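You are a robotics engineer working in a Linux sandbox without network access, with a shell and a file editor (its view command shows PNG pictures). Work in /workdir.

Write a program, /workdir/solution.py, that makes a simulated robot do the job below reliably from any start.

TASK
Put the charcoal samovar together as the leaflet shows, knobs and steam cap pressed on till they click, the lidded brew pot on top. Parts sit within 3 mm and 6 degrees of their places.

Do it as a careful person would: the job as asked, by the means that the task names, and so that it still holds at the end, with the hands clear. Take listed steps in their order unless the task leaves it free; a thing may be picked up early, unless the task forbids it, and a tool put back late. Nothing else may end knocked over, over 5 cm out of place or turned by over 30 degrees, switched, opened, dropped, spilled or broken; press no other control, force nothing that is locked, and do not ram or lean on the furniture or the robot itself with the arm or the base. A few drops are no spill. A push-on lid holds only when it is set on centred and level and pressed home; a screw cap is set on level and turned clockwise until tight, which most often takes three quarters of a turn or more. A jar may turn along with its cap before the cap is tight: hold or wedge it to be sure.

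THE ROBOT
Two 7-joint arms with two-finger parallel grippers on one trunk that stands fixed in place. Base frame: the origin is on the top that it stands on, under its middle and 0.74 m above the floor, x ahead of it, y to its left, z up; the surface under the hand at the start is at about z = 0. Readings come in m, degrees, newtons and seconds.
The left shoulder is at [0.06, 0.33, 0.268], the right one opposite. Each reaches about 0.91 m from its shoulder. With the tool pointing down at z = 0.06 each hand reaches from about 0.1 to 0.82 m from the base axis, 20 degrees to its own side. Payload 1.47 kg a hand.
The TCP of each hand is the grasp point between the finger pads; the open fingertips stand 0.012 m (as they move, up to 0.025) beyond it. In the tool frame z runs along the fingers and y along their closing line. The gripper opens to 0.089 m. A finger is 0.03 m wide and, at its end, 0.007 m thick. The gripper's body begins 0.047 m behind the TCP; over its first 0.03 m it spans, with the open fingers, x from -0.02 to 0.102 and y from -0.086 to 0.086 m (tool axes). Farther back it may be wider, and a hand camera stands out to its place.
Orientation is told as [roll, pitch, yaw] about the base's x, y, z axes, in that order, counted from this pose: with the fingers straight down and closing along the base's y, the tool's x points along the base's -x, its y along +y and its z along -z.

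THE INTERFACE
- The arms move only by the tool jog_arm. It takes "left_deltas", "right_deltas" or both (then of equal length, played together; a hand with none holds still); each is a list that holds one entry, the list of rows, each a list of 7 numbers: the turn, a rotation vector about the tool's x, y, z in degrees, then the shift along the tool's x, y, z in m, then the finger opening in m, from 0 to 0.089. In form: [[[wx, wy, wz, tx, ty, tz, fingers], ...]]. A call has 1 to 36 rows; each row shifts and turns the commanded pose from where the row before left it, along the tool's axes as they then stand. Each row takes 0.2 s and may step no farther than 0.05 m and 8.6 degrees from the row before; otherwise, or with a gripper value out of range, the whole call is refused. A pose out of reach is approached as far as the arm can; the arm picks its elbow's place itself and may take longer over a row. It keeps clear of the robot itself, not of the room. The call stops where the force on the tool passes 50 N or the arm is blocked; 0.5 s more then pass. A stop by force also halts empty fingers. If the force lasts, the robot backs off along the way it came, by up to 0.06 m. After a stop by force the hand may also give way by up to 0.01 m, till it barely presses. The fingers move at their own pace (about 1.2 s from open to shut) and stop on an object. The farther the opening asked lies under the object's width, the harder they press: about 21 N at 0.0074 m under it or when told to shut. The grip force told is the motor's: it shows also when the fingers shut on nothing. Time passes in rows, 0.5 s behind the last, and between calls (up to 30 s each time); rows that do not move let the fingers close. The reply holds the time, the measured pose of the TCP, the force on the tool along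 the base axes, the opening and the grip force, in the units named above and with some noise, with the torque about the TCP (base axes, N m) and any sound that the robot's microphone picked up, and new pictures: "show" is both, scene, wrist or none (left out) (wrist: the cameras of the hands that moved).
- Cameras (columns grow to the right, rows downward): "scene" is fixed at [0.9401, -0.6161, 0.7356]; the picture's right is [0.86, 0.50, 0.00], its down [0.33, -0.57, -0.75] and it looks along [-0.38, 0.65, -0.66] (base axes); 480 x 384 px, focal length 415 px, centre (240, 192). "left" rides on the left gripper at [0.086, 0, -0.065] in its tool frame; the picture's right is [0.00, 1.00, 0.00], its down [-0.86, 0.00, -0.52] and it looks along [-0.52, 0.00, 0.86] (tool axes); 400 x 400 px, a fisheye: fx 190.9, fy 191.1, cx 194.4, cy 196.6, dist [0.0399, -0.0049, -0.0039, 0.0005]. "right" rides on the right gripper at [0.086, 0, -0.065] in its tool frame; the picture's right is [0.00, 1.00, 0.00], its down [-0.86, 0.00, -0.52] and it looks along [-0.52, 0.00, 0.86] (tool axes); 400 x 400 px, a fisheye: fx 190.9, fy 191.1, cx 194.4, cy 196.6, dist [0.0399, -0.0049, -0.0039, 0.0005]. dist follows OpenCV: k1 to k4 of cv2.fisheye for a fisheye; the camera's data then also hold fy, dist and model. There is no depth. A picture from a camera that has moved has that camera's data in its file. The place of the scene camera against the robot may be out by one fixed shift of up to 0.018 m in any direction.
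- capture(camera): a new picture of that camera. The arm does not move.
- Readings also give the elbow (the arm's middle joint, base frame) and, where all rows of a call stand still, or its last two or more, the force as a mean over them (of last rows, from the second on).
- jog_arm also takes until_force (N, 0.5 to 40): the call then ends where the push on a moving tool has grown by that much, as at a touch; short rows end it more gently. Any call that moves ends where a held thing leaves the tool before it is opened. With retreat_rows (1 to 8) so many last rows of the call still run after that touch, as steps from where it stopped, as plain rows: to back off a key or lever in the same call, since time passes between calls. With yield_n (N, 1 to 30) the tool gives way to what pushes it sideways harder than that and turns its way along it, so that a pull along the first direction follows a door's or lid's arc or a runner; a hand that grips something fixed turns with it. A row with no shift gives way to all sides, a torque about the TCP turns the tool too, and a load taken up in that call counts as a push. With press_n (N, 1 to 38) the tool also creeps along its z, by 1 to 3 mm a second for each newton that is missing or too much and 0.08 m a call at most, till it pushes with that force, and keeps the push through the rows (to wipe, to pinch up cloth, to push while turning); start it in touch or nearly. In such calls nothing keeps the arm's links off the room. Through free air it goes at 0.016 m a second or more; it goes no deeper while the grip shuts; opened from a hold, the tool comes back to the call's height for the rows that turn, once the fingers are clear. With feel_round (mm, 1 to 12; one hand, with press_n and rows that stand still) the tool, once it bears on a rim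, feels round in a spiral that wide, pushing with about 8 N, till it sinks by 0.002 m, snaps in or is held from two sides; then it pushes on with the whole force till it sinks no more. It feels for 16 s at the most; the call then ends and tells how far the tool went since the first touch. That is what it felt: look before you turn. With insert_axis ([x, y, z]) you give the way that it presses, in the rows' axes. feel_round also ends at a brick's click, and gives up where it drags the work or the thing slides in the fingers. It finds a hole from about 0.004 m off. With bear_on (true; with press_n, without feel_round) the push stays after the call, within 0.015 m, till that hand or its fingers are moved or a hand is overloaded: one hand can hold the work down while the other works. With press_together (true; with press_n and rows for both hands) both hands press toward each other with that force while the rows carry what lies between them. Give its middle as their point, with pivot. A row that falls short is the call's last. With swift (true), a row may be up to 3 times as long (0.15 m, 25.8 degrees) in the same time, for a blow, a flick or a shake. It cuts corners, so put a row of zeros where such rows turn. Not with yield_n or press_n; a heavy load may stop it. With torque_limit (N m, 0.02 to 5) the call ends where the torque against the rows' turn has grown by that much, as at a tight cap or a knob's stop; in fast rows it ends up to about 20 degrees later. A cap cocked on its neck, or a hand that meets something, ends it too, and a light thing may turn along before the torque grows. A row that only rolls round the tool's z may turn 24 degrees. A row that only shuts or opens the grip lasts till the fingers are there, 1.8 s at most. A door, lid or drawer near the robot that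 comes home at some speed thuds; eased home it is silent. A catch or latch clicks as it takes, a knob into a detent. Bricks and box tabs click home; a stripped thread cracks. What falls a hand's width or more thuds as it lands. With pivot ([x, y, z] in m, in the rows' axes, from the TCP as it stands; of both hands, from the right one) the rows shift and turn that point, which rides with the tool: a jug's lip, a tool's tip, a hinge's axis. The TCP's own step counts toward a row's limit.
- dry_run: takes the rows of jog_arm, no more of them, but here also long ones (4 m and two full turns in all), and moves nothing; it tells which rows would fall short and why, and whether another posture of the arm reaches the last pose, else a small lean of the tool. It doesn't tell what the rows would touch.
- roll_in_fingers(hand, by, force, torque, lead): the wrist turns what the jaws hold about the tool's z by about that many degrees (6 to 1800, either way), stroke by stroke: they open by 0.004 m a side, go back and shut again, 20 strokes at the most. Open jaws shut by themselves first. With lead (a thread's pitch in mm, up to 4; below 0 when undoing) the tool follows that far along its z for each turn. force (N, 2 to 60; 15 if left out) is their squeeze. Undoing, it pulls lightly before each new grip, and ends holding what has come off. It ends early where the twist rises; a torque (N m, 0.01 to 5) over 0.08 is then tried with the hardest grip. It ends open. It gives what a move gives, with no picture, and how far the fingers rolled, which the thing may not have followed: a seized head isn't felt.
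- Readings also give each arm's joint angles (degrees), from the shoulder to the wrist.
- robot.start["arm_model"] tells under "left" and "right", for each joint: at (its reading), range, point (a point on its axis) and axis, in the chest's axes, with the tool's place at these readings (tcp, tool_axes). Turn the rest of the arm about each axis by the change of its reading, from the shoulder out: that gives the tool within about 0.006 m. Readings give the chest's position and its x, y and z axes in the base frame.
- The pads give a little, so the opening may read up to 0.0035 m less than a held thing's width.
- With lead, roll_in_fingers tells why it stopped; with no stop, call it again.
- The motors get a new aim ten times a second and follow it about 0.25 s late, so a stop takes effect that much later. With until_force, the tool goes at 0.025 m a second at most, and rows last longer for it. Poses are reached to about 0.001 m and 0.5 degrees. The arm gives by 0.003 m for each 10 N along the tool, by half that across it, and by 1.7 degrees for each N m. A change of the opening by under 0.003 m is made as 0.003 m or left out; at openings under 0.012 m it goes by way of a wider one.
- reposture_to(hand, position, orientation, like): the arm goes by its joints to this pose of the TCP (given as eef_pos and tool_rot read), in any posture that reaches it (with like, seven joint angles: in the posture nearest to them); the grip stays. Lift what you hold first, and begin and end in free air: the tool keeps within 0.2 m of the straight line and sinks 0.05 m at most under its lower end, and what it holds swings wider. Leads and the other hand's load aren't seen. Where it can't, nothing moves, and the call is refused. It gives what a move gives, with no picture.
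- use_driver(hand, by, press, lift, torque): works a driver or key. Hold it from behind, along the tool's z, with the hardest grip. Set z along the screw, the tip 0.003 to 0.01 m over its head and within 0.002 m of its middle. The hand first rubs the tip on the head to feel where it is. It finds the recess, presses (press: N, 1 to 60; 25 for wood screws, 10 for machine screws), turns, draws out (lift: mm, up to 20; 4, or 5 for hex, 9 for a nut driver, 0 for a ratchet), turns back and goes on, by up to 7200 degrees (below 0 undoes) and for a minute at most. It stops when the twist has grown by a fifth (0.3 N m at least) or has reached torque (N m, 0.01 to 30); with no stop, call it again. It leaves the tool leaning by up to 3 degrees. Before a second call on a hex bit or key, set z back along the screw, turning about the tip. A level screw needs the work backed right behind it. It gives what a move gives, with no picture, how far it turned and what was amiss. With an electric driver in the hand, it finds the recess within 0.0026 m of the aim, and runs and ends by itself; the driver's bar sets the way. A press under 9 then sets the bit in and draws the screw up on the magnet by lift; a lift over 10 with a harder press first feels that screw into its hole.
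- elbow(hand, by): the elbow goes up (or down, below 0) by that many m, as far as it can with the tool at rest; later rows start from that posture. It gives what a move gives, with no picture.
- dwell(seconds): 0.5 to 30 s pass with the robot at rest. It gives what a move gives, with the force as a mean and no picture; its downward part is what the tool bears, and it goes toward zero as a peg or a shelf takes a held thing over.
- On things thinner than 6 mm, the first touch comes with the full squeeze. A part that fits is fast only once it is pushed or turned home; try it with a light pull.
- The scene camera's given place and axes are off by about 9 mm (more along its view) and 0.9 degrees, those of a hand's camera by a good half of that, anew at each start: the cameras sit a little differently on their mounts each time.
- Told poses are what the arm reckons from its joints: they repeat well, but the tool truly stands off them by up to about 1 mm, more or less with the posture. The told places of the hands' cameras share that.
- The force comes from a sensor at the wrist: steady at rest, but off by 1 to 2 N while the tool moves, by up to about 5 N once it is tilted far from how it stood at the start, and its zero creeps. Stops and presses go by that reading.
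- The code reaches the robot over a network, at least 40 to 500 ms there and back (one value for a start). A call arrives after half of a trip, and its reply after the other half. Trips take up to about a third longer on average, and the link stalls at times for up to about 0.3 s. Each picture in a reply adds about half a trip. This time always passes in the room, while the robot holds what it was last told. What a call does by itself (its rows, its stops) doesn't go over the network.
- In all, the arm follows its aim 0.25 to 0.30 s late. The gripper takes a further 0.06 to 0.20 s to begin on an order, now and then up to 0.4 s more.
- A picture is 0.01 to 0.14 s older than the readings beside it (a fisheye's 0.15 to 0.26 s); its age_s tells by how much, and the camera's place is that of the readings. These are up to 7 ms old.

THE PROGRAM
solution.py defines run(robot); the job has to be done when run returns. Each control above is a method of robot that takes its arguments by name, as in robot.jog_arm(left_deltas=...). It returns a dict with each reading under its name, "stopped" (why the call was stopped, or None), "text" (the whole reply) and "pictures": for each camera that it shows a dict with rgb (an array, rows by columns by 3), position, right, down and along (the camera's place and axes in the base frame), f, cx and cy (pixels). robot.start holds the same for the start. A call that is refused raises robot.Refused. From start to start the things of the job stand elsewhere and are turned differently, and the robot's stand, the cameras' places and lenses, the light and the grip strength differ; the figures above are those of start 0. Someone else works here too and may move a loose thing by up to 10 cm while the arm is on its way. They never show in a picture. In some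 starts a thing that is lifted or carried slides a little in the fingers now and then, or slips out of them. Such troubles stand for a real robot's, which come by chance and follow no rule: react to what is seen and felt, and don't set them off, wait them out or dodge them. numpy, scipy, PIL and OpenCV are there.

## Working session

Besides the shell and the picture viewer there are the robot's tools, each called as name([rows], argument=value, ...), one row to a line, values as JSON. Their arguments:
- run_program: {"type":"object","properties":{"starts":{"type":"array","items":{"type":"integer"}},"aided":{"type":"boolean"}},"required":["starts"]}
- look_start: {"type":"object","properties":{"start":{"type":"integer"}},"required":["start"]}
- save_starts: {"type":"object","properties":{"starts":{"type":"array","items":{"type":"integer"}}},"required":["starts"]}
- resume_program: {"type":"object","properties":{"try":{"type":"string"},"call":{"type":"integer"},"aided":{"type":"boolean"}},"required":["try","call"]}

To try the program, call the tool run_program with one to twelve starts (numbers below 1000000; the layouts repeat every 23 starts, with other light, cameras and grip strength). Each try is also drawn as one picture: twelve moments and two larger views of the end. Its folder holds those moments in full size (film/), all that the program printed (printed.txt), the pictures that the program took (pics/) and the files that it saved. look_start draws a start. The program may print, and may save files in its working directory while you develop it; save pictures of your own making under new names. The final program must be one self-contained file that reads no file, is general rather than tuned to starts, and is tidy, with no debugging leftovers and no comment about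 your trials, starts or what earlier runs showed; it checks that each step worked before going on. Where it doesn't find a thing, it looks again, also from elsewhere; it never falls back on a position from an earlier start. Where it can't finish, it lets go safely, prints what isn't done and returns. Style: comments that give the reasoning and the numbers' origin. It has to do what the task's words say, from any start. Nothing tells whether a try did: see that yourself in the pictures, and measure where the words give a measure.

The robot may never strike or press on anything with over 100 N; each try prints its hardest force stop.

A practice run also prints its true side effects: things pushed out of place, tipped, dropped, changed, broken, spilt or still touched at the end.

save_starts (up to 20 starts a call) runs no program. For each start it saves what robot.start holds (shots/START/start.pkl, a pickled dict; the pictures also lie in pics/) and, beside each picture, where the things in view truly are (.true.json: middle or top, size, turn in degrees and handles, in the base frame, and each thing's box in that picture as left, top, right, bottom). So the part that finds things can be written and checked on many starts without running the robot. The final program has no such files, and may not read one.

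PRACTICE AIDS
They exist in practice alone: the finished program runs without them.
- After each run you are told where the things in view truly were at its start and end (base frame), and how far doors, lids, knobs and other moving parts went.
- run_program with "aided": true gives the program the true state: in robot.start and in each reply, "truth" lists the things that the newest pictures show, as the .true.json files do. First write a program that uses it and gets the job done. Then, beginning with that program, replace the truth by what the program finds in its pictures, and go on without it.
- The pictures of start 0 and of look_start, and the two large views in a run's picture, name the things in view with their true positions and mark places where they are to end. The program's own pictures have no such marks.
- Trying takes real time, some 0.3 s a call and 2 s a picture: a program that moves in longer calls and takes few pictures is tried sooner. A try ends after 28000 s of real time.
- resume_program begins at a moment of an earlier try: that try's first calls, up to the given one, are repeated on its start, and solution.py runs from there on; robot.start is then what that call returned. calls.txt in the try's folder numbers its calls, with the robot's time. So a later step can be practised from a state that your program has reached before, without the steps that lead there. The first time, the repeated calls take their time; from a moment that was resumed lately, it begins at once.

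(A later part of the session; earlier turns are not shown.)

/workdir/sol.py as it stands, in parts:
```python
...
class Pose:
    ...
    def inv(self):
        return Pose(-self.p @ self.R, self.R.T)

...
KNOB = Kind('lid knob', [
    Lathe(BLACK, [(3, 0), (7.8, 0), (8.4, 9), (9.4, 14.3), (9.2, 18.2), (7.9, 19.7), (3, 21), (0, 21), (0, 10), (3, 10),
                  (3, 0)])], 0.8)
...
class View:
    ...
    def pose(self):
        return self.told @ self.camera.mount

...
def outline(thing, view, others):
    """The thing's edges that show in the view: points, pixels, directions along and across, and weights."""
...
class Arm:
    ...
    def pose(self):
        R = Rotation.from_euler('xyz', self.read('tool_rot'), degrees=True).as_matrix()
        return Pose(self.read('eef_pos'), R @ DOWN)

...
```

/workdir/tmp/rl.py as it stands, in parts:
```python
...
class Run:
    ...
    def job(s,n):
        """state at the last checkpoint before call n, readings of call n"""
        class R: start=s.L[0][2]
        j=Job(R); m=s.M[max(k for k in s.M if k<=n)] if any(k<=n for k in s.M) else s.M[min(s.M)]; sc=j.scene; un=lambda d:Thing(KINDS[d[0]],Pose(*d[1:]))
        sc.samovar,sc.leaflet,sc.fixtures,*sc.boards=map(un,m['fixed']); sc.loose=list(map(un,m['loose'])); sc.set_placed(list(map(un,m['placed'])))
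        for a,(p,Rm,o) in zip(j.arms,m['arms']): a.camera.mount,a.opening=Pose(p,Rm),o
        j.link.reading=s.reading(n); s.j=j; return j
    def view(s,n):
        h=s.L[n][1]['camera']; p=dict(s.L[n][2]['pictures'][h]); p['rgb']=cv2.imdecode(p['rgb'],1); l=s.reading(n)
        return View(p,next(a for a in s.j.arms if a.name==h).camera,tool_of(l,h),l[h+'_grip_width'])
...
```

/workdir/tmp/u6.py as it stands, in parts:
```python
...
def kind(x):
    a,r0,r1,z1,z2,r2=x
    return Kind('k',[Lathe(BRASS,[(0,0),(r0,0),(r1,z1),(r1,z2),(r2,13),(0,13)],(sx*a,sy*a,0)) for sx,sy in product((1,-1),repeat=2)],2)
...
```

```bash
cd /workdir && cat tmp/harness.py tmp/rl.py tmp/ed.py tmp/lg.py; cat dv.py | head -80; cat tmp/dd.py
```

```text
# ================================================================ development harness (not part of the final program)
import pickle as _pickle, time as _time, traceback as _tb
np.set_printoptions(precision=1, suppress=True, linewidth=200)
_KIND = {'ring lid': LID, 'samovar crown': CROWN, 'brew pot lid': POT_LID, 'little brew pot': POT, 'wooden grip': GRIP,
         'copper flue': FLUE, 'steam cap': CAP, 'black lid knob': KNOB, 'tap key': KEY, 'charcoal samovar': SAMOVAR,
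         'samovar leaflet': LEAFLET, 'polishing board': BOARD, 'drying board': BOARD}


_real = {}
_RESUME = None


class _Spy:
    def __init__(s, robot):
        s.r, s.Refused, s.log, s.truth, s.n, s.pics = robot, robot.Refused, [], [], 0, 0
        s.start = robot.start
        s.log.append(('start', {}, s.slim(robot.start)))
        s.t = 0

    def slim(s, r):
        r = dict(r)
        if r.get('pictures'):
            r['pictures'] = {k: {**p, 'rgb': cv2.imencode('.png', p['rgb'])[1]} for k, p in r['pictures'].items()}
        return r

    def __getattr__(s, name):
        def call(**a):
            s.n += 1
            t0 = _time.time()
            try:
                r = getattr(s.r, name)(**a)
                _real.setdefault(name, np.zeros(3))[:] += 1, _time.time() - t0, (r.get('t') or s.t) - s.t
            except s.Refused as e:
                s.log.append((name, a, str(e)))
                raise
            s.log.append((name, a, s.slim(r)))
            s.t = r.get('t') or s.t
            if name == 'capture':
                s.truth = r.get('truth') or []
                s.pics += 1
            if r.get('heard'):
                _say('HEARD', r['heard'])
            return r
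        return call


def _say(*a):
    print(f'[{_spy.n:4d} {_spy.t:5.0f}s]', *a)


def _vs(thing):
    """belief minus truth"""
    kind = thing.kind
    us = [u for u in _spy.truth if _KIND.get(u['name']) is kind]
    if not us:
        return 'truth?'
    mid = thing.pose([0, -0.0284, 0.075]) if kind is SAMOVAR else thing.middle
    u = min(us, key=lambda u: np.linalg.norm(u['centre'] - mid))
    txt = f"d{(mid - u['centre']) * 1e3}"
    if kind is GRIP:
        return txt + f" yaw{(bearing(thing.pose.axis) - u['yaw']) % 180 - 90:.1f} tilt {90 - angle(thing.pose.axis, Z):.1f}"
    tl = angle(thing.pose.axis, Z)
    if tl > 0.1 or u['tilt']:
        txt += f" tilt {tl:.1f}/{u['tilt']}"
    if kind.period:
        txt += f" yaw{(bearing(thing.pose.R[:, 0]) - u['yaw'] + kind.period / 2) % kind.period - kind.period / 2:.1f}"
    return txt


def _wrap(owner, name, after):
    get = (lambda: globals()[name]) if owner is None else (lambda: getattr(owner, name))
    f = get()
    static = owner is not None and isinstance(owner.__dict__[name], staticmethod)

    def g(*a, **k):
        r = f(*a, **k)
        try:
            after(r, *a, **k)
        except Exception as e:
            print('harness', name, repr(e))
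        return r
    if owner is None:
        globals()[name] = g
    else:
        setattr(owner, name, staticmethod(g) if static else g)


_lean = lambda R: round(angle(R[:, 2], -Z))
_last = {}
_wrap(Job, 'bears_out', lambda r, s, v, o: _last.update(b=[np.round(support(t, v, h), 2).tolist() for t, h in ((s, o), (Thing(FITTINGS, s.pose), o + [s]))]))
_wrap(Job, 'calibrate', lambda r, j, arm: _say('calibrated', arm.name, arm.camera.mount.p * 1e3, turn_of(arm.camera.mount.R), _last['b'], _vs(j.scene.samovar)))
_wrap(Job, 'take_bearings', lambda r, j: [_say('  ', t.kind.name, t.middle * 1e3, 'tilt', round(angle(t.pose.axis, Z)), 'yaw', round(bearing(t.pose.R[:, 0]))) for t in j.scene.things()])
_wrap(None, 'examine', lambda r, g, v, o, gr: _say('examine', g.kind.name, r[0].middle * 1e3, 'merit %.2f' % r[1], _vs(r[0])))
_wrap(Job, 'seek', lambda r, j, *a: _say('SOUGHT', r.kind.name, r.middle * 1e3))
_wrap(Job, 'refind_samovar', lambda r, j: _say('REFOUND', j.scene.samovar.pose.p * 1e3, _last['b'], _vs(j.scene.samovar)))
_wrap(Job, 'choose', lambda r, j, *a: _say('plan', r[0].kind.name, 'ASIDE tilt %d' % angle(r[1].placing.pose.axis, Z) if r[2] else 'seat', r[1].arm.name, 'cost %.1f' % r[1].cost, 'lean', _lean((r[0].pose @ r[1].grasp.pose).R), _lean((r[1].placing.pose @ r[1].grasp.pose).R), 'w', r[1].grasp.width * 1e3, 'open', round(r[1].opening * 1e3), round(r[1].placing.opening * 1e3), 'gcost %.2f' % r[1].grasp.cost))
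_wrap(Job, 'take', lambda r, j, p, pl: _say('  taken', 'w %.1f' % (pl.arm.width * 1e3), 'grip', pl.arm.read('gripper_force'), 'hover', _vs(p)))
_wrap(None, 'find_load', lambda r, h, v, o: _say('  load', 'share %.2f' % r[1], 'moved', (r[0].middle - h.middle) @ v.tool.R * 1e3, turn_of(r[0].pose.R @ h.pose.R.T) @ v.tool.R, _vs(r[0])))
_wrap(Job, 'track_samovar', lambda r, j, v, o: _say('  track', r, _last['b'], _vs(j.scene.samovar)))
_wrap(Arm, 'move', lambda r, a, g, step=0.03, touch=None: r and _say('    touch', touch, 'short by', (a.pose.p - g.p) * 1e3, 'F', a.read('ft_force')))
_wrap(Job, 'sits', lambda r, j, p, s: difference(p, j.seat_of(s))[0] < 0.02 and _say('  sits', r, j.scene.samovar.pose.R.T @ (p.middle - j.seat_of(s)(p.kind.middle)) * 1e3, 'deg %.1f' % difference(p, j.seat_of(s))[1], _vs(p)))
_wrap(Job, 'advance', lambda r, j, s, a: r and _say('DONE', s.kind.name, 'attempt', a, 'cpu %.0f' % _time.process_time()))
_wrap(Job, 'review', lambda r, j: [_say('   REVIEW', t.kind.name, t.middle * 1e3, 'tilt', round(angle(t.pose.axis, Z))) for t in j.scene.loose])
_wrap(Job, 'put_aside', lambda r, j, a, d: _say('  put aside', j.scene.loose[-1].middle * 1e3, 'tilt', round(angle(j.scene.loose[-1].pose.axis, Z))))
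_wrap(Arm, 'press_down', lambda r, a, f: [_say('     press', np.array(x[a.name + '_eef_pos']) * 1e3, np.array(x[a.name + '_ft_force']), x['stopped'] or '') for x in (l[2] for l in _spy.log[_last['p']:])])
_wrap(Arm, 'move', lambda r, *a, **k: _last.update(p=len(_spy.log) - 1))
_KINDS = {k.name: k for k in (*_KIND.values(), FIXTURES)}
_pack = lambda t: (t.kind.name, t.pose.p, t.pose.R)
_unpack = lambda d: Thing(_KINDS[d[0]], Pose(*d[1:]))
_marks = {}
_advance, _bearings, _do = Job.advance, Job.take_bearings, Job.do


def _adv(j, step, attempt):
    s = j.scene
    _marks[_spy.n] = dict(fixed=[_pack(t) for t in (s.samovar, s.leaflet, s.fixtures, *s.boards)], loose=[_pack(t) for t in s.loose], placed=[_pack(t) for t in s.placed],
                          arms=[(a.camera.mount.p, a.camera.mount.R, a.opening) for a in j.arms], surveys=j.surveys)
    _say('-- step', len(s.placed), step.kind.name, 'attempt', attempt)
    return _advance(j, step, attempt)


def _restore(j):
    m, s = _pickle.load(open(_RESUME[0], 'rb'))[_RESUME[1]], j.scene
    s.samovar, s.leaflet, s.fixtures, *s.boards = map(_unpack, m['fixed'])
    s.loose = list(map(_unpack, m['loose']))
    s.set_placed(list(map(_unpack, m['placed'])))
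    j.surveys, _spy.n = m['surveys'], _RESUME[1]
    for a, (p, R, o) in zip(j.arms, m['arms']):
        a.camera.mount, a.opening = Pose(p, R), o


Job.advance = _adv
Job.do = lambda j, step: _do(j, step) if step is STEPS[len(j.scene.placed)] else None
Job.take_bearings = lambda j: _restore(j) if _RESUME else _bearings(j)
_run = run


def run(robot):
    global _spy
    _spy = _Spy(robot)
    try:
        _run(_spy)
    except Exception:
        print(_tb.format_exc())
    finally:
        _say('END', _real, 'pictures', _spy.pics, 'cpu %.0f' % _time.process_time())
        if type(robot).__name__ != 'Replay':
            _pickle.dump(_spy.log, open('log.pkl', 'wb'))
            _pickle.dump(_marks, open('marks.pkl', 'wb'))
"""a logged run: views, scene at a checkpoint"""
from dd import *
import sol
KINDS={k.name:k for k in (*KIND.values(),FIXTURES)}
class Run:
    def __init__(s,run):
        s.dir=glob.glob(f'/workdir/runs/{run}*')[0]; s.L=pickle.load(open(s.dir+'/log.pkl','rb')); s.M=pickle.load(open(s.dir+'/marks.pkl','rb'))
    def reading(s,n):
        while isinstance(s.L[n][2],str) or s.L[n][0]=='capture': n-=1
        return s.L[n][2]
    def job(s,n):
        """state at the last checkpoint before call n, readings of call n"""
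        class R: start=s.L[0][2]
        j=Job(R); m=s.M[max(k for k in s.M if k<=n)] if any(k<=n for k in s.M) else s.M[min(s.M)]; sc=j.scene; un=lambda d:Thing(KINDS[d[0]],Pose(*d[1:]))
        sc.samovar,sc.leaflet,sc.fixtures,*sc.boards=map(un,m['fixed']); sc.loose=list(map(un,m['loose'])); sc.set_placed(list(map(un,m['placed'])))
        for a,(p,Rm,o) in zip(j.arms,m['arms']): a.camera.mount,a.opening=Pose(p,Rm),o
        j.link.reading=s.reading(n); s.j=j; return j
    def view(s,n):
        h=s.L[n][1]['camera']; p=dict(s.L[n][2]['pictures'][h]); p['rgb']=cv2.imdecode(p['rgb'],1); l=s.reading(n)
        return View(p,next(a for a in s.j.arms if a.name==h).camera,tool_of(l,h),l[h+'_grip_width'])
    def views(s,n,count):
        return [s.view(k) for k in [k for k in range(n+1) if s.L[k][0]=='capture'][-count:]]
    def truth(s,n,kind):
        return [u for u in s.L[n][2].get('truth',[]) if KIND.get(u['name']) is kind]
def whole(v,things,n=600):
    im=cv2.resize(v.rgb,(n,n),interpolation=cv2.INTER_CUBIC)
    for t in things: dots(im,(outline(t,v,[o for o in things if o is not t])[1]+.5)*n/400-.5)
    return im
def sub(f,a,b):
    f='/workdir/src/'+f if not f.startswith(('src/','tmp/','/')) else f
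    s=open(f).read(); assert s.count(a)==1,(f,a,s.count(a)); open(f,'w').write(s.replace(a,b))
def between(f,a,b,new):
    f='/workdir/src/'+f if not f.startswith(('src/','tmp/','/')) else f
    s=open(f).read(); assert s.count(a)==1,(a,s.count(a)); i=s.index(a); j=s.index(b,i+1) if b else len(s); open(f,'w').write(s[:i]+new+s[j:])
from dv import *
import glob
def log_of(run): return pickle.load(open(glob.glob(f'/workdir/runs/{run}*')[0]+'/log.pkl','rb'))
def show(L,a,b):
    for n in range(a,b+1):
        name,args,r=L[n]
        if isinstance(r,str): print(n,name,'REFUSED',r); continue
        if name=='capture': print(n,'capture',args); continue
        h=args.get('hand') or ('left' if 'left_deltas' in args else 'right'); rows=np.array(args.get(h+'_deltas',[[[0]*7]])[0])
        print(n,name[:4],h[0],len(rows),rows[:,3:6].sum(0)*1e3,'op',round(rows[-1,6]*1e3),{k:v for k,v in args.items() if k in('until_force','press_n')},'t',round(r['t'],1),np.array(r[h+'_eef_pos'])*1e3,'F',np.array(r[h+'_ft_force']),'w',round(r[h+'_grip_width']*1e3,1),r.get('heard') or '',str(r['stopped'])[:150])
if __name__=='__main__':
    L=log_of(sys.argv[1]); 
    for a in sys.argv[2:]: show(L,*map(int,a.split('-'))); print()
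"""dev helpers on top of sol.py"""
import os; os.environ['OPENBLAS_NUM_THREADS']='1'; os.environ['OMP_NUM_THREADS']='1'
import sys,pickle,json; sys.path.insert(0,'/workdir'); sys.path.insert(0,'/workdir/tmp')
from sol import *
from sheet import sheet
np.set_printoptions(precision=2,suppress=True,linewidth=160)
def shots(run,name='shots.pkl'):
    import glob
    run=glob.glob(f'/workdir/runs/{run}*')[0]
    return pickle.load(open(f'{run}/{name}','rb'))
def crop(v,P,half,n=400,gamma=.75,up=Z):
    z=np.asarray(P)-v.pose.p; D=np.linalg.norm(z); z=z/D
    x=unit(np.cross(z,up)); y=np.cross(z,x)
    g=(np.arange(n)-(n-1)/2)*2*half/n
    Q=np.asarray(P)+g[None,:,None]*x+g[:,None,None]*y
    uv=v.project(Q).astype(np.float32)
    im=cv2.remap(v.rgb,uv,None,cv2.INTER_CUBIC); im=(255*(im/255.)**gamma).astype(np.uint8)
    def to(Xp):
        q=np.asarray(Xp)-v.pose.p; return np.stack([q@x,q@y],-1)/(q@z)[...,None]*D*n/(2*half)+(n-1)/2
    return im,to
def vis_edges(shape,pose,v):
    eye=pose.inv(v.pose.p); P,T,ok=shape.edges(eye); idx=np.nonzero(ok)[0]
    d=np.linalg.norm(P[idx]-eye,axis=1); t,_=shape.cast(eye,(P[idx]-eye)/d[:,None])
    return pose(P[idx[t>d-3e-4]])
def dots(im,uv,col=(0,255,255),r=0):
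    for u,w in uv:
        if abs(u)<1e4 and abs(w)<1e4: cv2.circle(im,(int(round(u)),int(round(w))),r,col,-1)
def overlay(v,shape,pose,half,n=400,centre=None,r=0,up=Z):
    im,to=crop(v,pose.p if centre is None else pose(centre),half,n,up=up); dots(im,to(vis_edges(shape,pose,v)),r=r); return im
def mount6(m): return Pose(m[:3],turn(m[3:]))
def gn(fun,x,steps,prior,scales,x0=None):
    x=np.array(x,float); x0=np.zeros_like(x) if x0 is None else x0; prior=np.asarray(prior,float)
    for sc in scales:
        r=fun(x); Jm=np.stack([(fun(x+e)-r)/h for e,h in zip(np.diag(steps),steps)],1)
        dx=np.zeros_like(x)
        for _ in range(5):
            w=1/(1+((r+Jm@dx)/sc)**2)**2/sc**2
            H=Jm.T@(Jm*w[:,None])+np.diag(1/prior**2)
            dx=-np.linalg.solve(H,Jm.T@(w*r)+(x-x0)/prior**2)
        x=x+dx
    return x,np.sqrt(np.diag(np.linalg.inv(H)))
"""dataset access on top of sol kinds"""
from dv import *
import glob,re
def runs(): return {int(re.search(r'start(\d+)',d).group(1)):d for d in sorted(glob.glob('/workdir/runs/01[12]_start*'))}
def load(st): return pickle.load(open(runs()[st]+'/shots.pkl','rb'))
MOUNT=pickle.load(open('/workdir/tmp/mounts.pkl','rb'))
KIND={'ring lid':LID,'samovar crown':CROWN,'brew pot lid':POT_LID,'little brew pot':POT,'wooden grip':GRIP,'copper flue':FLUE,'steam cap':CAP,'black lid knob':KNOB,'tap key':KEY,'charcoal samovar':SAMOVAR,'samovar leaflet':LEAFLET,'polishing board':BOARD,'drying board':BOARD}
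def tool_of(l,h): return Pose(l[h+'_eef_pos'],Rotation.from_euler('xyz',l[h+'_tool_rot'],degrees=True).as_matrix()@DOWN)
def tpose(t):
    R=turn(Z*t['yaw'])
    if t['name']=='wooden grip': return Pose(t['centre'],R@turn(X*90))
    if t['name']=='charcoal samovar': return Pose([*t['centre'][:2],0],R)@Pose([0,.0284,0])
    P=Pose([*t['centre'][:2],round(t['centre'][2]-t['size'][2]/2,2 if t['centre'][2]<.075 else 4)],R)
    return P
def views_of(S,cams,tag,hand=None):
    return [View(r['pictures'][h],cams[h],tool_of(l,h),l[h+'_grip_width']) for t,h,r,l in S if t==tag and hand in(None,h)]
def cams_of(st=None):
    c={h:Camera() for h in('left','right')}
    if st is not None:
        for h in c: c[h].mount=mount6(MOUNT[st][h])
    return c
def truth_of(S,tag,hand=None):
    T={}
    for t,h,r,l in S:
        if t==tag and hand in(None,h):
            for n in {u['name'] for u in r['truth']}:
                L=[u for u in r['truth'] if u['name']==n]
                if len(L)>=len(T.get(n,[])): T[n]=L
    return T
def draw(v,things,centre,half,n=300):
    im,to=crop(v,centre,half,n)
    for t in things: dots(im,to(outline(t,v,[o for o in things if o is not t])[0]))
    return im
```

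```bash
cd /workdir && cat > tmp/v1.py <<'E'
from rl import *
r=Run('016'); j=r.job(697); v=r.view(697); sc=j.scene
for t in sc.placed: print(t.kind.name, sc.samovar.pose.inv(t.pose.p)*1e3)
k=[t for t in sc.placed if t.kind is KNOB][0]
P=outline(k,v,[])[0]; L=k.pose.inv(P)*1e3
print(np.unique(np.round(np.c_[np.hypot(L[:,0],L[:,1]),L[:,2]],0),axis=0).tolist())
for n in range(680,712):
    if r.L[n][0]=='capture': print(n, r.view(n).pose.p, [ (u['name'],np.round(np.array(u['centre'])*1e3,1).tolist(),u['yaw'],u['tilt']) for u in r.L[n][2]['truth'] if u['name'] in('little brew pot','brew pot lid')])
E
./py tmp/v1.py; tail -40 runs/016_start44/printed.txt
```

```text
wooden grip [ 83.88   0.57 125.6 ]
wooden grip [-83.57   0.27 125.6 ]
tap key [  0.03 -87.75  72.5 ]
flue [ 0.72  0.15 66.4 ]
ring lid [  0.79   0.47 143.  ]
steam cap [ -0.12  40.11 156.5 ]
lid knob [ 38.97   1.6  157.  ]
lid knob [-37.39  -0.66 157.  ]
crown [  0.47  -0.47 175.  ]
brew pot [  1.15  -0.27 199.  ]
[[0.0, 10.0], [0.0, 11.0], [0.0, 12.0], [0.0, 13.0], [0.0, 14.0], [0.0, 15.0], [0.0, 16.0], [0.0, 17.0], [0.0, 18.0], [0.0, 19.0], [0.0, 20.0], [0.0, 21.0], [3.0, 0.0], [3.0, 1.0], [3.0, 2.0], [3.0, 3.0], [3.0, 4.0], [3.0, 5.0], [3.0, 6.0], [3.0, 7.0], [3.0, 8.0], [3.0, 9.0], [3.0, 10.0], [7.0, 0.0], [8.0, 0.0], [8.0, 1.0], [8.0, 2.0], [8.0, 3.0], [8.0, 4.0], [8.0, 5.0], [8.0, 6.0], [8.0, 7.0], [8.0, 8.0], [8.0, 9.0], [9.0, 10.0], [9.0, 11.0], [9.0, 12.0], [9.0, 13.0], [9.0, 14.0], [9.0, 15.0], [9.0, 16.0], [9.0, 17.0], [9.0, 18.0]]
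685 [0.51 0.03 0.37] [('little brew pot', [429.0, 6.0, 225.0], 101.0, 0), ('brew pot lid', [428.0, 9.0, 285.0], 56.0, 0)]
688 [0.51 0.02 0.36] [('little brew pot', [429.0, 6.0, 225.0], 101.0, 0), ('brew pot lid', [428.0, 9.0, 269.0], 55.0, 0)]
697 [ 0.44 -0.1   0.36] [('little brew pot', [429.0, 7.0, 225.0], 101.0, 0), ('brew pot lid', [428.0, 8.0, 257.0], 55.0, 0)]
699 [0.32 0.01 0.36] [('little brew pot', [429.0, 7.0, 225.0], 101.0, 0), ('brew pot lid', [428.0, 8.0, 257.0], 55.0, 0)]
701 [ 0.35 -0.12  0.36] [('little brew pot', [429.0, 7.0, 225.0], 101.0, 0), ('brew pot lid', [428.0, 8.0, 257.0], 55.0, 0)]
703 [ 0.54 -0.09  0.36] [('little brew pot', [429.0, 7.0, 225.0], 101.0, 0), ('brew pot lid', [428.0, 8.0, 257.0], 55.0, 0)]
705 [0.5  0.14 0.36] [('little brew pot', [429.0, 7.0, 225.0], 101.0, 0), ('brew pot lid', [428.0, 8.0, 257.0], 55.0, 0)]
707 [0.47 0.08 0.39] [('little brew pot', [429.0, 7.0, 225.0], 101.0, 0), ('brew pot lid', [428.0, 8.0, 257.0], 55.0, 0)]
709 [ 0.49 -0.04  0.39] [('little brew pot', [429.0, 7.0, 225.0], 101.0, 0), ('brew pot lid', [428.0, 8.0, 257.0], 55.0, 0)]
711 [0.35 0.01 0.39] [('little brew pot', [429.0, 7.0, 225.0], 101.0, 0), ('brew pot lid', [428.0, 8.0, 257.0], 55.0, 0)]
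[ 599  1119s] examine crown [414.7 362.3  22.8] merit 0.62 d[-0.3  0.3 -0.2] tilt 17.1/17
[ 599  1119s] plan crown seat left cost 0.3 lean 10 10 w 58.0 open 78 70 gcost 0.00
[ 608  1135s]   taken w 57.3 grip 27.0 hover d[-0.3  0.8 -0.2] tilt 17.1/17
[ 612  1144s]   load share 0.60 moved [ 3.   0.4 -0.9] [-0.3  0.2 -0. ] d[-1.9  0.1  0.3] tilt 0.4/1
[ 612  1144s]   track True [[0.71, 1161.62], [0.63, 150.36]] d[-1.3 -0.5  0. ] yaw0.6
[ 615  1147s]   load share 0.56 moved [ 0.7 -0.  -0.4] [-0.   0.2  0. ] d[-3.2  0.1  0.7] tilt 0.1/1
[ 615  1147s]   track True [[0.69, 1121.04], [0.69, 166.91]] d[-1.5 -0.9  0. ] yaw0.5
[ 619  1154s]     touch 3 short by [ 0.5 -0.2  6.3] F [-0.1 -0.4  0.2]
[ 626  1162s]   track True [[0.54, 2042.7], [0.59, 313.42]] d[-0.3  0.4  0. ] yaw0.3
[ 626  1162s]   sits True [-0.3 -0.9 -0.6] deg 0.7 d[-0.9  1.9 -0.6] tilt 0.7/0
[ 626  1162s] DONE crown attempt 0 cpu 82
[ 626  1162s] -- step 9 brew pot attempt 0
[ 636  1184s] examine brew pot [664.1 163.2  36. ] merit 0.78 d[-0.9  1.2  0. ] yaw0.1
[ 636  1184s] plan brew pot seat left cost 0.0 lean 0 0 w 58.0 open 78 70 gcost 0.00
[ 645  1202s]   taken w 56.2 grip 27.1 hover d[-0.2  0.9  0. ] yaw0.5
[ 649  1208s]   load share 0.70 moved [-1.1 -0.  -0.3] [-0.   0.2 -0.6] d[-1.5  1.4  0.2] tilt 0.3/0 yaw0.5
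[ 649  1208s]   track True [[0.57, 1218.65], [0.58, 114.05]] d[-0.9  0.1  0. ] yaw0.5
[ 651  1211s]   load share 0.68 moved [ 0.2 -0.1  0.1] [-0.1 -0.   0. ] d[-1.4  1.6 -0. ] tilt 0.1/0 yaw1.0
[ 651  1211s]   track True [[0.56, 1007.27], [0.52, 168.55]] d[-0.7 -0.1  0. ] yaw0.5
[ 655  1218s]     touch 3 short by [0.1 0.1 5.3] F [ 0.  -0.2  0.6]
[ 662  1227s]   track True [[0.58, 1623.73], [0.56, 408.2]] d[-0.5  0.   0. ] yaw1.2
[ 662  1227s]   sits True [0.7 0.2 0.2] deg 0.9 d[-1.2  1.8  0.2] tilt 0.5/0 yaw1.0
[ 662  1227s] DONE brew pot attempt 0 cpu 86
[ 662  1227s] -- step 10 pot lid attempt 0
[ 673  1250s] examine pot lid [679.4 312.4  23. ] merit 0.78 d[-0.6  0.4  0. ]
[ 673  1250s] plan pot lid seat left cost 0.0 lean 0 0 w 13.6 open 34 26 gcost 0.00
[ 681  1262s]   taken w 13.7 grip 28.1 hover d[-0.9  0.5  0. ]
[ 685  1271s]   load share 0.48 moved [ 0.1 -0.3 -0.8] [-0.   0.5 -0. ] d[-0.3  0.3  0.7] tilt 0.5/0
[ 685  1271s]   track True [[0.51, 752.15], [0.53, 163.26]] d[-0.3  0.5  0. ] yaw0.5
[ 688  1274s]   load share 0.56 moved [-0.2 -0.2  0.2] [-0.   0.4 -0. ] d[-0.3  0.   0.9] tilt 0.3/0
[ 688  1274s]   track True [[0.4, 724.87], [0.47, 143.51]] d[-0.7  0.6  0. ] yaw0.4
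[ 692  1280s]     touch 3 short by [-0.4 -0.4  5.8] F [-0.6 -0.3  0.7]
[ 699  1291s]   track False [[0.26, 2180.14], [0.31, 301.71]] d[-0.7  0.6  0. ] yaw0.4
[ 705  1301s] REFOUND [427.5   6.9   0. ] [[0.55, 2722.32], [0.59, 351.54]] d[-2.5 -0.8  0. ] yaw1.9
Trying again: the pot lid does not sit right.
[ 705  1301s] -- step 10 pot lid attempt 1
[ 711  1314s] examine pot lid [427.3   8.6 257.9] merit 0.54 d[-0.7  0.6  0.9]
[ 711  1314s]   sits True [0.6 0.1 0.9] deg 0.0 d[-0.7  0.6  0.9]
[ 711  1314s] DONE pot lid attempt 1 cpu 98
[ 712  1317s] END {'reposture_to': array([147. , 372.9, 452.8]), 'capture': array([147. ,  82.1,   0. ]), 'jog_arm': array([418. , 816.3, 864.5])} pictures 147 cpu 98
```

```bash
cd /workdir && cat > tmp/v1.py <<'E'
from rl import *
r=Run('016')
for n in sorted(r.M):
    R=r.M[n]['fixed'][0][2]; print(n, np.abs(R@R.T-np.eye(3)).max())
E
./py tmp/v1.py; sed -n 1,200p runs/016_start44/printed.txt | cut -c1-200
```

```text
46 2.1094237467877974e-15
87 5.4289905904170155e-14
118 1.6253665080512292e-13
161 4.38060698826348e-12
198 1.1836642777041106e-10
222 1.1836642777041106e-10
257 3.1958262702858065e-09
303 8.624636138598873e-08
332 8.624636138598873e-08
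361 8.624636138598873e-08
392 8.624636138598873e-08
424 8.624636138598873e-08
455 8.624636138598873e-08
499 7.767354877064037e-07
544 6.984561289336e-06
590 6.290231984107386e-05
626 0.0016977045699713145
662 0.04469781567296216
705 0.5599586369324014
[  23    29s] calibrated left [ 2.4 -0.  -1.2] [-0.2  0.6 -0. ] [[0.68, 5168.14], [0.61, 871.66]] d[-1.4  0.2  0. ] yaw0.6
[  46    64s] calibrated right [ 0.1  3.2 -1.3] [0.1 0.1 0.4] [[0.63, 5915.83], [0.6, 1088.54]] d[-0.  -0.2  0. ] yaw0.5
[  46    64s]    samovar [428.1   6.6  75. ] tilt 0 yaw 101
[  46    64s]    leaflet [193.7 -39.7 132.5] tilt 0 yaw 97
[  46    64s]    holders and rails [ 573.4 -312.7   19.5] tilt 0 yaw 91
[  46    64s]    board [ 573.4 -312.7    5. ] tilt 0 yaw 91
[  46    64s]    board [550.1 227.6   5. ] tilt 0 yaw 84
[  46    64s]    ring lid [477.3 157.3  25.5] tilt 1 yaw -131
[  46    64s]    flue [ 350.9 -361.9   15.5] tilt 90 yaw 91
[  46    64s]    brew pot [663.5 164.2  36.5] tilt 1 yaw 92
[  46    64s]    crown [414.2 362.1  23.8] tilt 18 yaw -7
[  46    64s]    pot lid [678.8 312.4  23.8] tilt 0 yaw 5
[  46    64s]    tap key [ 519.6 -283.9   36. ] tilt 1 yaw 80
[  46    64s]    wooden grip [ 643.3 -394.5   16.5] tilt 89 yaw 109
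[  46    64s]    wooden grip [ 467.  -212.7   18.1] tilt 90 yaw -4
[  46    64s]    lid knob [ 631.7 -256.2   20.6] tilt 175 yaw 7
[  46    64s]    lid knob [ 651.5 -316.2   20.1] tilt 175 yaw -7
[  46    64s]    steam cap [ 684.2 -142.3    7.6] tilt 94 yaw 12
[  46    64s] -- step 0 wooden grip attempt 0
[  57   109s] examine wooden grip [ 466.8 -212.7   19. ] merit 0.57 d[0.8 0.3 0. ] yaw0.3 tilt 0.1
[  57   109s] plan wooden grip seat right cost 0.7 lean 0 15 w 18.000000000000004 open 38 30 gcost 0.10
[  65   127s]   taken w 17.9 grip 28.1 hover d[0.6 0.3 0. ] yaw0.1 tilt 0.1
[  69   137s]   load share 0.73 moved [-1.4  0.2  0.3] [0.  0.1 0. ] d[ 1.5  0.3 -0.8] yaw-0.4 tilt 0.0
[  69   137s]   track True [[0.73, 986.94], [0.62, 176.19]] d[ 0.5  0.1 -0. ] yaw0.4
[  71   140s]   load share 0.75 moved [-0.6 -0.1  0.8] [-0.  -0.2 -0. ] d[ 1.1  0.3 -1.3] yaw0.1 tilt -0.1
[  71   140s]   track True [[0.65, 937.58], [0.58, 181.15]] d[ 0.7  0.3 -0. ] yaw0.5
[  75   146s]     touch 3 short by [0.3 0.  4.4] F [ 0.4 -0.1  0.6]
[  87   166s]   track True [[0.67, 1635.85], [0.63, 233.51]] d[-1.2  0.5 -0. ] yaw0.5
[  87   166s]   sits True [-0.1  0.4  0.5] deg 0.5 d[-0.4  0.6  0.1] yaw-0.1 tilt -0.4
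[  87   166s] DONE wooden grip attempt 0 cpu 31
[  87   166s] -- step 1 wooden grip attempt 0
[ 100   188s] examine wooden grip [ 642.8 -391.1   19.1] merit 0.63 d[0.8 0.9 0.1] yaw0.4 tilt -0.3
[ 100   188s] plan wooden grip seat right cost 0.9 lean 0 0 w 18.000000000000004 open 38 30 gcost 0.21
[ 108   204s]   taken w 17.5 grip 27.9 hover d[0.8 0.1 0.1] yaw0.9 tilt -0.3
[ 111   208s]   load share 0.52 moved [ 0.   0.3 -0.2] [0.  2.1 0. ] d[ 0.  -0.5 -0.1] yaw0.5 tilt 1.8
[ 111   208s]   track True [[0.69, 1305.37], [0.8, 210.43]] d[ 0.1 -1.1  0. ] yaw0.4
Trying again: the wooden grip cannot be put down the way it is held.
[ 114   218s]   load share 0.81 moved [-1.3 -0.3  1. ] [-0.  -1.1 -0. ] d[-0.3  0.9 -0.8] yaw-0.6 tilt -0.9
[ 116   223s]     touch 3 short by [0.3 0.1 7.2] F [-0.2  0.   0.5]
[ 118   226s]   put aside [ 581.1 -368.5   18.2] tilt 90
[ 118   226s] -- step 1 wooden grip attempt 1
[ 131   244s] examine wooden grip [ 582.1 -370.2   19.2] merit 0.71 d[ 0.1 -0.2  0.2] yaw-0.5 tilt 0.8
[ 131   244s] plan wooden grip seat right cost 0.3 lean 1 15 w 18.000000000000004 open 38 30 gcost 0.00
[ 139   260s]   taken w 17.5 grip 27.5 hover d[-0.2  0.5  0.2] yaw-0.9 tilt 0.8
[ 143   267s]   load share 0.47 moved [0.3 0.3 0.6] [0.  1.6 0. ] d[ 0.3  0.  -0.1] yaw-0.0 tilt -1.5
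[ 143   267s]   track True [[0.71, 1217.56], [0.7, 219.58]] d[ 0.1 -0.9  0. ] yaw0.4
[ 146   271s]   load share 0.79 moved [-0.7  0.3  0.2] [ 0.  -0.3  0. ] d[-0.9 -0.3 -0.8] yaw-0.4 tilt 0.0
[ 146   271s]   track True [[0.69, 1171.88], [0.74, 227.23]] d[-0.2 -0.9  0. ] yaw0.5
[ 150   277s]     touch 3 short by [-0.2  0.4  4.9] F [-0.5  0.1  0.4]
[ 161   296s]   track True [[0.61, 1484.21], [0.59, 231.53]] d[ 0.5 -0.5  0. ] yaw0.6
[ 161   296s]   sits True [0.5 0.5 0.9] deg 1.1 d[0.3 0.1 0.5] yaw1.1 tilt 1.0
[ 161   296s] DONE wooden grip attempt 1 cpu 34
[ 161   296s] -- step 2 tap key attempt 0
[ 169   311s] examine tap key [ 519.6 -284.3   36.6] merit 0.62 d[ 0.6 -0.3 -0.4] yaw-1.3
[ 169   311s] plan tap key seat right cost 0.5 lean 0 0 w 31.8 open 52 44 gcost 0.50
[ 176   323s]   taken w 32.0 grip 27.8 hover d[ 0.2  0.4 -0.4] yaw-1.0
[ 180   328s]   load share 0.47 moved [-0.4  0.4  0.7] [ 0.2 -1.2 -0. ] d[-1.1 -0.7 -0.3] tilt 1.1/1 yaw-0.5
[ 180   328s]   track True [[0.65, 812.59], [0.52, 181.58]] d[ 0.6 -0.3  0. ] yaw0.6
[ 183   334s]   load share 0.55 moved [-0.   0.4  0.3] [0.1 1.7 0. ] d[-0.7 -0.8 -1.1] tilt 1.9/1 yaw0.0
[ 183   334s]   track True [[0.61, 328.76], [0.47, 72.33]] d[-0.3 -1.2  0. ] yaw0.5
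[ 187   341s]     touch 3 short by [0.2 0.1 3.7] F [-0.2 -0.1  0.5]
[ 198   357s]   track True [[0.66, 1068.47], [0.62, 201.07]] d[-0.  -0.7  0. ] yaw0.4
[ 198   357s]   sits True [ 0.2 -0.5 -0. ] deg 2.4 d[ 0.1 -0.6  0.1] tilt 2.4/0 yaw-0.7
[ 198   357s] DONE tap key attempt 0 cpu 37
[ 198   357s] -- step 3 flue attempt 0
[ 206   372s] examine flue [ 350.5 -362.    16. ] merit 0.72 d[0.5 0.  0. ] tilt 90.1/90
[ 206   372s] plan flue ASIDE tilt 0 right cost 2.4 lean 30 60 w 32.0 open 52 44 gcost 0.35
[ 214   389s]   taken w 32.0 grip 28.1 hover d[-0.3 -0.4  0. ] tilt 90.1/90
[ 218   398s]   load share 0.75 moved [-0.   0.7 -0.6] [ 0.4  0.1 -0. ] d[ 0.5  0.3 -0.4] tilt 0.3/180
[ 220   403s]     touch 3 short by [ 0.6 -0.7  7.8] F [-0.5 -0.1  0.4]
[ 222   406s]   put aside [ 574.6 -377.4   69.8] tilt 0
[ 222   406s] -- step 3 flue attempt 1
[ 231   420s] examine flue [ 575.3 -378.1   70. ] merit 0.61 d[ 1.3 -1.1  0. ] tilt 0.0/180
[ 231   420s] plan flue seat right cost 0.2 lean 0 0 w 32.0 open 52 44 gcost 0.20
[ 239   436s]   taken w 32.0 grip 27.9 hover d[ 1.2 -0.8 -0. ] tilt 0.0/180
[ 243   442s]   load share 0.56 moved [ 0.7  0.2 -0. ] [-0.2 -0.3 -0. ] d[ 0.5  0.1 -0.3] tilt 0.6/179
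[ 243   442s]   track True [[0.71, 1273.09], [0.71, 82.7]] d[ 0.4 -0.4  0. ] yaw0.7
[ 245   448s]   load share 0.36 moved [1.  0.  0.4] [-0.   2.4  0. ] d[ 0.5  0.9 -0.9] tilt 2.7/179
[ 245   448s]   track True [[0.69, 1183.75], [0.63, 114.09]] d[ 0.5 -0.5  0. ] yaw0.6
[ 247   452s]     touch 3 short by [0.4 0.3 4.1] F [-0.1 -0.1  0.3]
[ 257   470s]   track True [[0.66, 1819.07], [0.6, 175.94]] d[ 0.1 -0.1  0. ] yaw0.4
[ 257   470s]   sits True [0.8 0.1 0.4] deg 0.6 d[-0.1  0.5  0.8] tilt 0.6/180
[ 257   470s] DONE flue attempt 1 cpu 41
[ 257   470s] -- step 4 ring lid attempt 0
[ 270   503s] examine ring lid [477.3 157.6  26. ] merit 0.72 d[-0.7  0.6  0. ] yaw0.3
[ 270   503s] plan ring lid seat right cost 0.1 lean 0 0 w 43.2 open 63 55 gcost 0.00
[ 280   529s]   taken w 41.7 grip 28.1 hover d[ 0.3 -0.4  0. ] yaw-0.4
[ 284   536s]   load share 0.72 moved [-1.1  0.7  0.2] [-0.1  0.3 -0.1] d[ 1.4 -0.7 -0.3] tilt 0.2/0 yaw0.1
[ 284   536s]   track True [[0.63, 686.7], [0.59, 74.47]] d[ 0.5 -0.3  0. ] yaw0.4
[ 287   539s]   load share 0.69 moved [ 0.2  0.  -0.1] [ 0.1 -0.  -0.1] d[ 0.7 -0.8  0.6] tilt 0.4/0 yaw0.2
[ 287   539s]   track True [[0.62, 652.37], [0.56, 73.61]] d[ 0.6 -0.4  0. ] yaw0.3
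[ 289   547s]     touch 3 short by [ 0.2 -0.3  5.3] F [ 0.3  0.2 -0.5]
[ 303   569s]   track True [[0.63, 2350.01], [0.67, 308.64]] d[ 0.1 -0.5  0. ] yaw0.5
[ 303   569s]   sits True [ 0.8  0.5 -0. ] deg 1.5 d[-0.5  0.1 -0. ] tilt 0.3/0 yaw2.0
[ 303   569s] DONE ring lid attempt 0 cpu 49
[ 303   569s] -- step 5 steam cap attempt 0
[ 315   599s] examine steam cap [ 684.2 -142.5    9.3] merit 0.54 d[ 0.2 -0.5  1.3] tilt 101.7/96
[ 315   599s] plan steam cap ASIDE tilt 85 right cost 0.3 lean 12 5 w 16.8 open 37 29 gcost 0.10
[ 324   621s]   taken w 16.8 grip 27.9 hover d[ 0.  -1.   1.3] tilt 101.7/96
[ 328   627s]   load share 0.83 moved [-1.5  0.   1.1] [0.  1.6 0. ] d[-0.5  1.   0.4] tilt 83.4/79
[ 330   632s]     touch 3 short by [0.6 0.4 8.2] F [0.1 0.1 0.3]
[ 332   635s]   put aside [ 563.7 -234.2   19.2] tilt 85
[ 332   635s] -- step 5 steam cap attempt 1
[ 345   661s] examine steam cap [ 564.  -233.9   18.5] merit 0.59 d[0.  3.1 0.5] tilt 90.6/96
[ 345   661s] plan steam cap ASIDE tilt 85 right cost 0.2 lean 1 5 w 16.8 open 37 29 gcost 0.00
[ 353   678s]   taken w 16.8 grip 27.0 hover d[0.3 2.9 0.5] tilt 90.6/96
[ 357   689s]   load share 0.89 moved [-0.8  0.   1.2] [0.  1.5 0. ] d[ 0.1 -1.7 -1. ] tilt 83.8/102
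[ 359   694s]     touch 3 short by [0.3 0.  6.7] F [-0.2  0.5  0.5]
[ 361   697s]   put aside [ 582.3 -399.2   17.6] tilt 85
[ 361   697s] -- step 5 steam cap attempt 2
[ 374   715s] examine steam cap [ 583.4 -399.5   18.8] merit 0.63 d[ 0.4 -0.5  0.8] tilt 95.7/96
[ 374   715s] plan steam cap ASIDE tilt 85 right cost 0.2 lean 6 5 w 16.8 open 37 29 gcost 0.00
[ 384   732s]   taken w 16.8 grip 27.8 hover d[ 0.7 -0.1  0.8] tilt 95.7/96
[ 388   741s]   load share 0.95 moved [-0.9  0.1  0.9] [-0.   0.9 -0. ] d[ 0.1  1.2 -1.3] tilt 84.0/86
[ 390   746s]     touch 3 short by [ 0.3 -0.8  7. ] F [0.1 0.2 0.2]
[ 392   749s]   put aside [ 549.1 -265.8   17.9] tilt 85
[ 392   749s] -- step 5 steam cap attempt 3
[ 405   768s] examine steam cap [ 550.  -268.2   19.2] merit 0.61 d[ 1.  -0.2  1.2] tilt 99.8/96
[ 405   768s] plan steam cap ASIDE tilt 85 right cost 0.3 lean 10 5 w 16.8 open 37 29 gcost 0.10
[ 416   787s]   taken w 16.8 grip 28.4 hover d[ 1.4 -0.   1.2] tilt 99.8/96
[ 420   792s]   load share 0.59 moved [-1.   0.1  0.1] [-0.  -2.2  0. ] d[-0.3 -0.7  0.1] tilt 82.8/82
[ 422   797s]     touch 3 short by [0.1 0.  8.7] F [-0.3  0.   0.5]
[ 424   800s]   put aside [ 582.2 -399.1   19.6] tilt 85
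[ 424   800s] -- step 5 steam cap attempt 4
[ 437   819s] examine steam cap [ 579.5 -399.3   18.6] merit 0.63 d[ 0.5 -0.3  0.6] tilt 92.0/96
[ 437   819s] plan steam cap ASIDE tilt 17 right cost 3.1 lean 52 23 w 16.8 open 37 29 gcost 0.50
[ 447   842s]   taken w 16.8 grip 27.6 hover d[ 0.7 -0.7  0.6] tilt 92.0/96
[ 451   852s]   load share 0.81 moved [-1.1 -0.  -0.1] [-0.   1.2 -0. ] d[-0.2 -0.3  0.6] tilt 18.2/22
[ 453   857s]     touch 3 short by [ 0.6 -0.1  9.5] F [-0.1  0.1  0.9]
[ 455   860s]   put aside [ 549.5 -265.    22.4] tilt 17
[ 455   860s] -- step 5 steam cap attempt 5
[ 468   884s] examine steam cap [ 550.6 -259.2   18.9] merit 0.67 d[ 0.6 -0.2 -0.1]
[ 468   884s] plan steam cap seat right cost 0.4 lean 0 0 w 16.8 open 37 29 gcost 0.10
[ 478   901s]   taken w 16.8 grip 27.8 hover d[ 0.3  0.1 -0.1]
[ 482   908s]   load share 0.69 moved [-0.5  0.1  0.5] [-0.  -0.4  0. ] d[-0.4  0.1 -0.2] tilt 0.4/0
[ 482   908s]   track True [[0.64, 1289.78], [0.68, 86.41]] d[ 0.2 -1.2  0. ] yaw0.5
[ 484   911s]   load share 0.61 moved [0.2 0.1 0.1] [-0.   0.3  0. ] d[ 0.1 -0.3 -0.9] tilt 0.2/1
[ 484   911s]   track True [[0.62, 1240.61], [0.68, 109.06]] d[ 0.3 -1.6  0. ] yaw0.3
[ 488   917s]     touch 3 short by [-0.8 -0.1  5.4] F [0.  0.3 0.9]
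[ 495   931s]     touch 3 short by [-0.2  0.1  5.7] F [0.  0.1 1.3]
[ 497   933s] HEARD snap
[ 498   934s]      press [385.7  -2.6 199.9] [0.  0.1 1.3] stopped in row 9 (right hand): the force on the tool changed by as much as was asked; the commanded pose now lies on the row's line, as far a
[ 498   934s]      press [385.4  -2.9 199.7] [0.6 0.9 5.9] 
[ 498   934s]      press [385.8  -2.3 198.5] [-0.5  0.  11.6] 
[ 498   934s]      press [385.9  -2.4 199.8] [0.  0.2 0.4] 
[ 499   936s] DONE steam cap attempt 5 cpu 69
[ 499   936s] -- step 6 lid knob attempt 0
[ 512   961s] examine lid knob [ 632.1 -255.9   20.5] merit 0.76 d[ 1.1  0.1 -0.5]
[ 512   961s] plan lid knob seat right cost 0.2 lean 0 0 w 19.6 open 40 32 gcost 0.00
[ 521   978s]   taken w 19.1 grip 28.0 hover d[ 0.8 -0.8 -0.5]
[ 525   984s]   load share 0.60 moved [-0.9  0.2 -0.1] [-0. -1. -0.] d[ 0.2 -0.1  0.4] tilt 1.0/0
[ 525   984s]   track True [[0.65, 821.83], [0.6, 106.83]] d[ 0.7 -0.6  0. ] yaw0.7
[ 528   989s]   load share 0.51 moved [-0.1  0.2 -0. ] [-0.  -0.1 -0. ] d[-0.   0.1 -0.2] tilt 0.3/1
[ 528   989s]   track True [[0.57, 804.91], [0.55, 70.34]] d[ 0.6 -0.7  0. ] yaw0.6
[ 532   995s]     touch 3 short by [0.5 0.3 5.5] F [0.1 0.  1.3]
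[ 539  1008s]     touch 3 short by [0.  0.7 4.9] F [-0.1  0.3  1. ]
[ 542  1011s] HEARD snap
[ 543  1012s]      press [420.5  49.2 202.9] [-0.1  0.3  1. ] stopped in row 11 (right hand): the force on the tool changed by as much as was asked; the commanded pose now lies on the row's line, as f
[ 543  1012s]      press [420.6  49.4 202.7] [0.1 0.4 5.7] 
[ 543  1012s]      press [420.2  49.1 202.4] [ 0.5  1.3 10.5] 
[ 543  1012s]      press [420.3  48.7 201.3] [ 0.1  1.4 13.8] 
[ 543  1012s]      press [420.5  49.  202.6] [0.1 0.5 0.3] 
[ 544  1014s] DONE lid knob attempt 0 cpu 73
[ 544  1014s] -- step 7 lid knob attempt 0
[ 557  1039s] examine lid knob [ 651.3 -315.6   20.5] merit 0.70 d[ 0.3  0.4 -0.5]
[ 557  1039s] plan lid knob seat right cost 0.1 lean 0 0 w 19.6 open 40 32 gcost 0.00
[ 567  1060s]   taken w 19.1 grip 27.8 hover d[ 0.4  0.6 -0.5]
[ 571  1070s]   load share 0.85 moved [ 0.3 -0.  -0.2] [0.  0.8 0. ] d[ 0.3  0.4 -0.4] tilt 0.9/0
[ 571  1070s]   track True [[0.65, 878.82], [0.66, 109.19]] d[ 0.  -0.3  0. ] yaw0.3
[ 573  1073s]   load share 0.62 moved [ 0.1 -0.1 -0.1] [ 0.   0.8 -0. ] d[-0.2  0.3  0.2] tilt 0.8/1
[ 573  1073s]   track True [[0.63, 849.13], [0.62, 59.9]] d[-0.2 -0.6  0. ] yaw0.4
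[ 577  1079s]     touch 3 short by [-0.4 -0.2  5.5] F [-0.1  0.4  0.8]
[ 584  1096s]     touch 3 short by [0.4 0.2 5.1] F [0.1 0.  1.3]
[ 588  1100s] HEARD snap
[ 589  1102s]      press [435.7 -34.6 203.1] [0.1 0.  1.3] stopped in row 11 (right hand): the force on the tool changed by as much as was asked; the commanded pose now lies on the row's line, as far 
[ 589  1102s]      press [435.7 -34.7 202.9] [-0.1 -0.3  6.7] 
[ 589  1102s]      press [435.5 -35.  202.6] [ 0.2  0.  12.6] 
[ 589  1102s]      press [435.3 -34.8 202.3] [-0.2 -1.8 19.1] 
[ 589  1102s]      press [435.2 -35.2 201.3] [-0.1 -1.5 22.2] 
[ 589  1102s]      press [435.5 -34.9 202.6] [0.1 0.1 0.5] 
[ 590  1103s] DONE lid knob attempt 0 cpu 78
[ 590  1103s] -- step 8 crown attempt 0
[ 599  1119s] examine crown [414.7 362.3  22.8] merit 0.62 d[-0.3  0.3 -0.2] tilt 17.1/17
[ 599  1119s] plan crown seat left cost 0.3 lean 10 10 w 58.0 open 78 70 gcost 0.00
[ 608  1135s]   taken w 57.3 grip 27.0 hover d[-0.3  0.8 -0.2] tilt 17.1/17
[ 612  1144s]   load share 0.60 moved [ 3.   0.4 -0.9] [-0.3  0.2 -0. ] d[-1.9  0.1  0.3] tilt 0.4/1
[ 612  1144s]   track True [[0.71, 1161.62], [0.63, 150.36]] d[-1.3 -0.5  0. ] yaw0.6
[ 615  1147s]   load share 0.56 moved [ 0.7 -0.  -0.4] [-0.   0.2  0. ] d[-3.2  0.1  0.7] tilt 0.1/1
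[ 615  1147s]   track True [[0.69, 1121.04], [0.69, 166.91]] d[-1.5 -0.9  0. ] yaw0.5
[ 619  1154s]     touch 3 short by [ 0.5 -0.2  6.3] F [-0.1 -0.4  0.2]
[ 626  1162s]   track True [[0.54, 2042.7], [0.59, 313.42]] d[-0.3  0.4  0. ] yaw0.3
[ 626  1162s]   sits True [-0.3 -0.9 -0.6] deg 0.7 d[-0.9  1.9 -0.6] tilt 0.7/0
[ 626  1162s] DONE crown attempt 0 cpu 82
[ 626  1162s] -- step 9 brew pot attempt 0
[ 636  1184s] examine brew pot [664.1 163.2  36. ] merit 0.78 d[-0.9  1.2  0. ] yaw0.1
[ 636  1184s] plan brew pot seat left cost 0.0 lean 0 0 w 58.0 open 78 70 gcost 0.00
[ 645  1202s]   taken w 56.2 grip 27.1 hover d[-0.2  0.9  0. ] yaw0.5
[ 649  1208s]   load share 0.70 moved [-1.1 -0.  -0.3] [-0.   0.2 -0.6] d[-1.5  1.4  0.2] tilt 0.3/0 yaw0.5
[ 649  1208s]   track True [[0.57, 1218.65], [0.58, 114.05]] d[-0.9  0.1  0. ] yaw0.5
[ 651  1211s]   load share 0.68 moved [ 0.2 -0.1  0.1] [-0.1 -0.   0. ] d[-1.4  1.6 -0. ] tilt 0.1/0 yaw1.0
```

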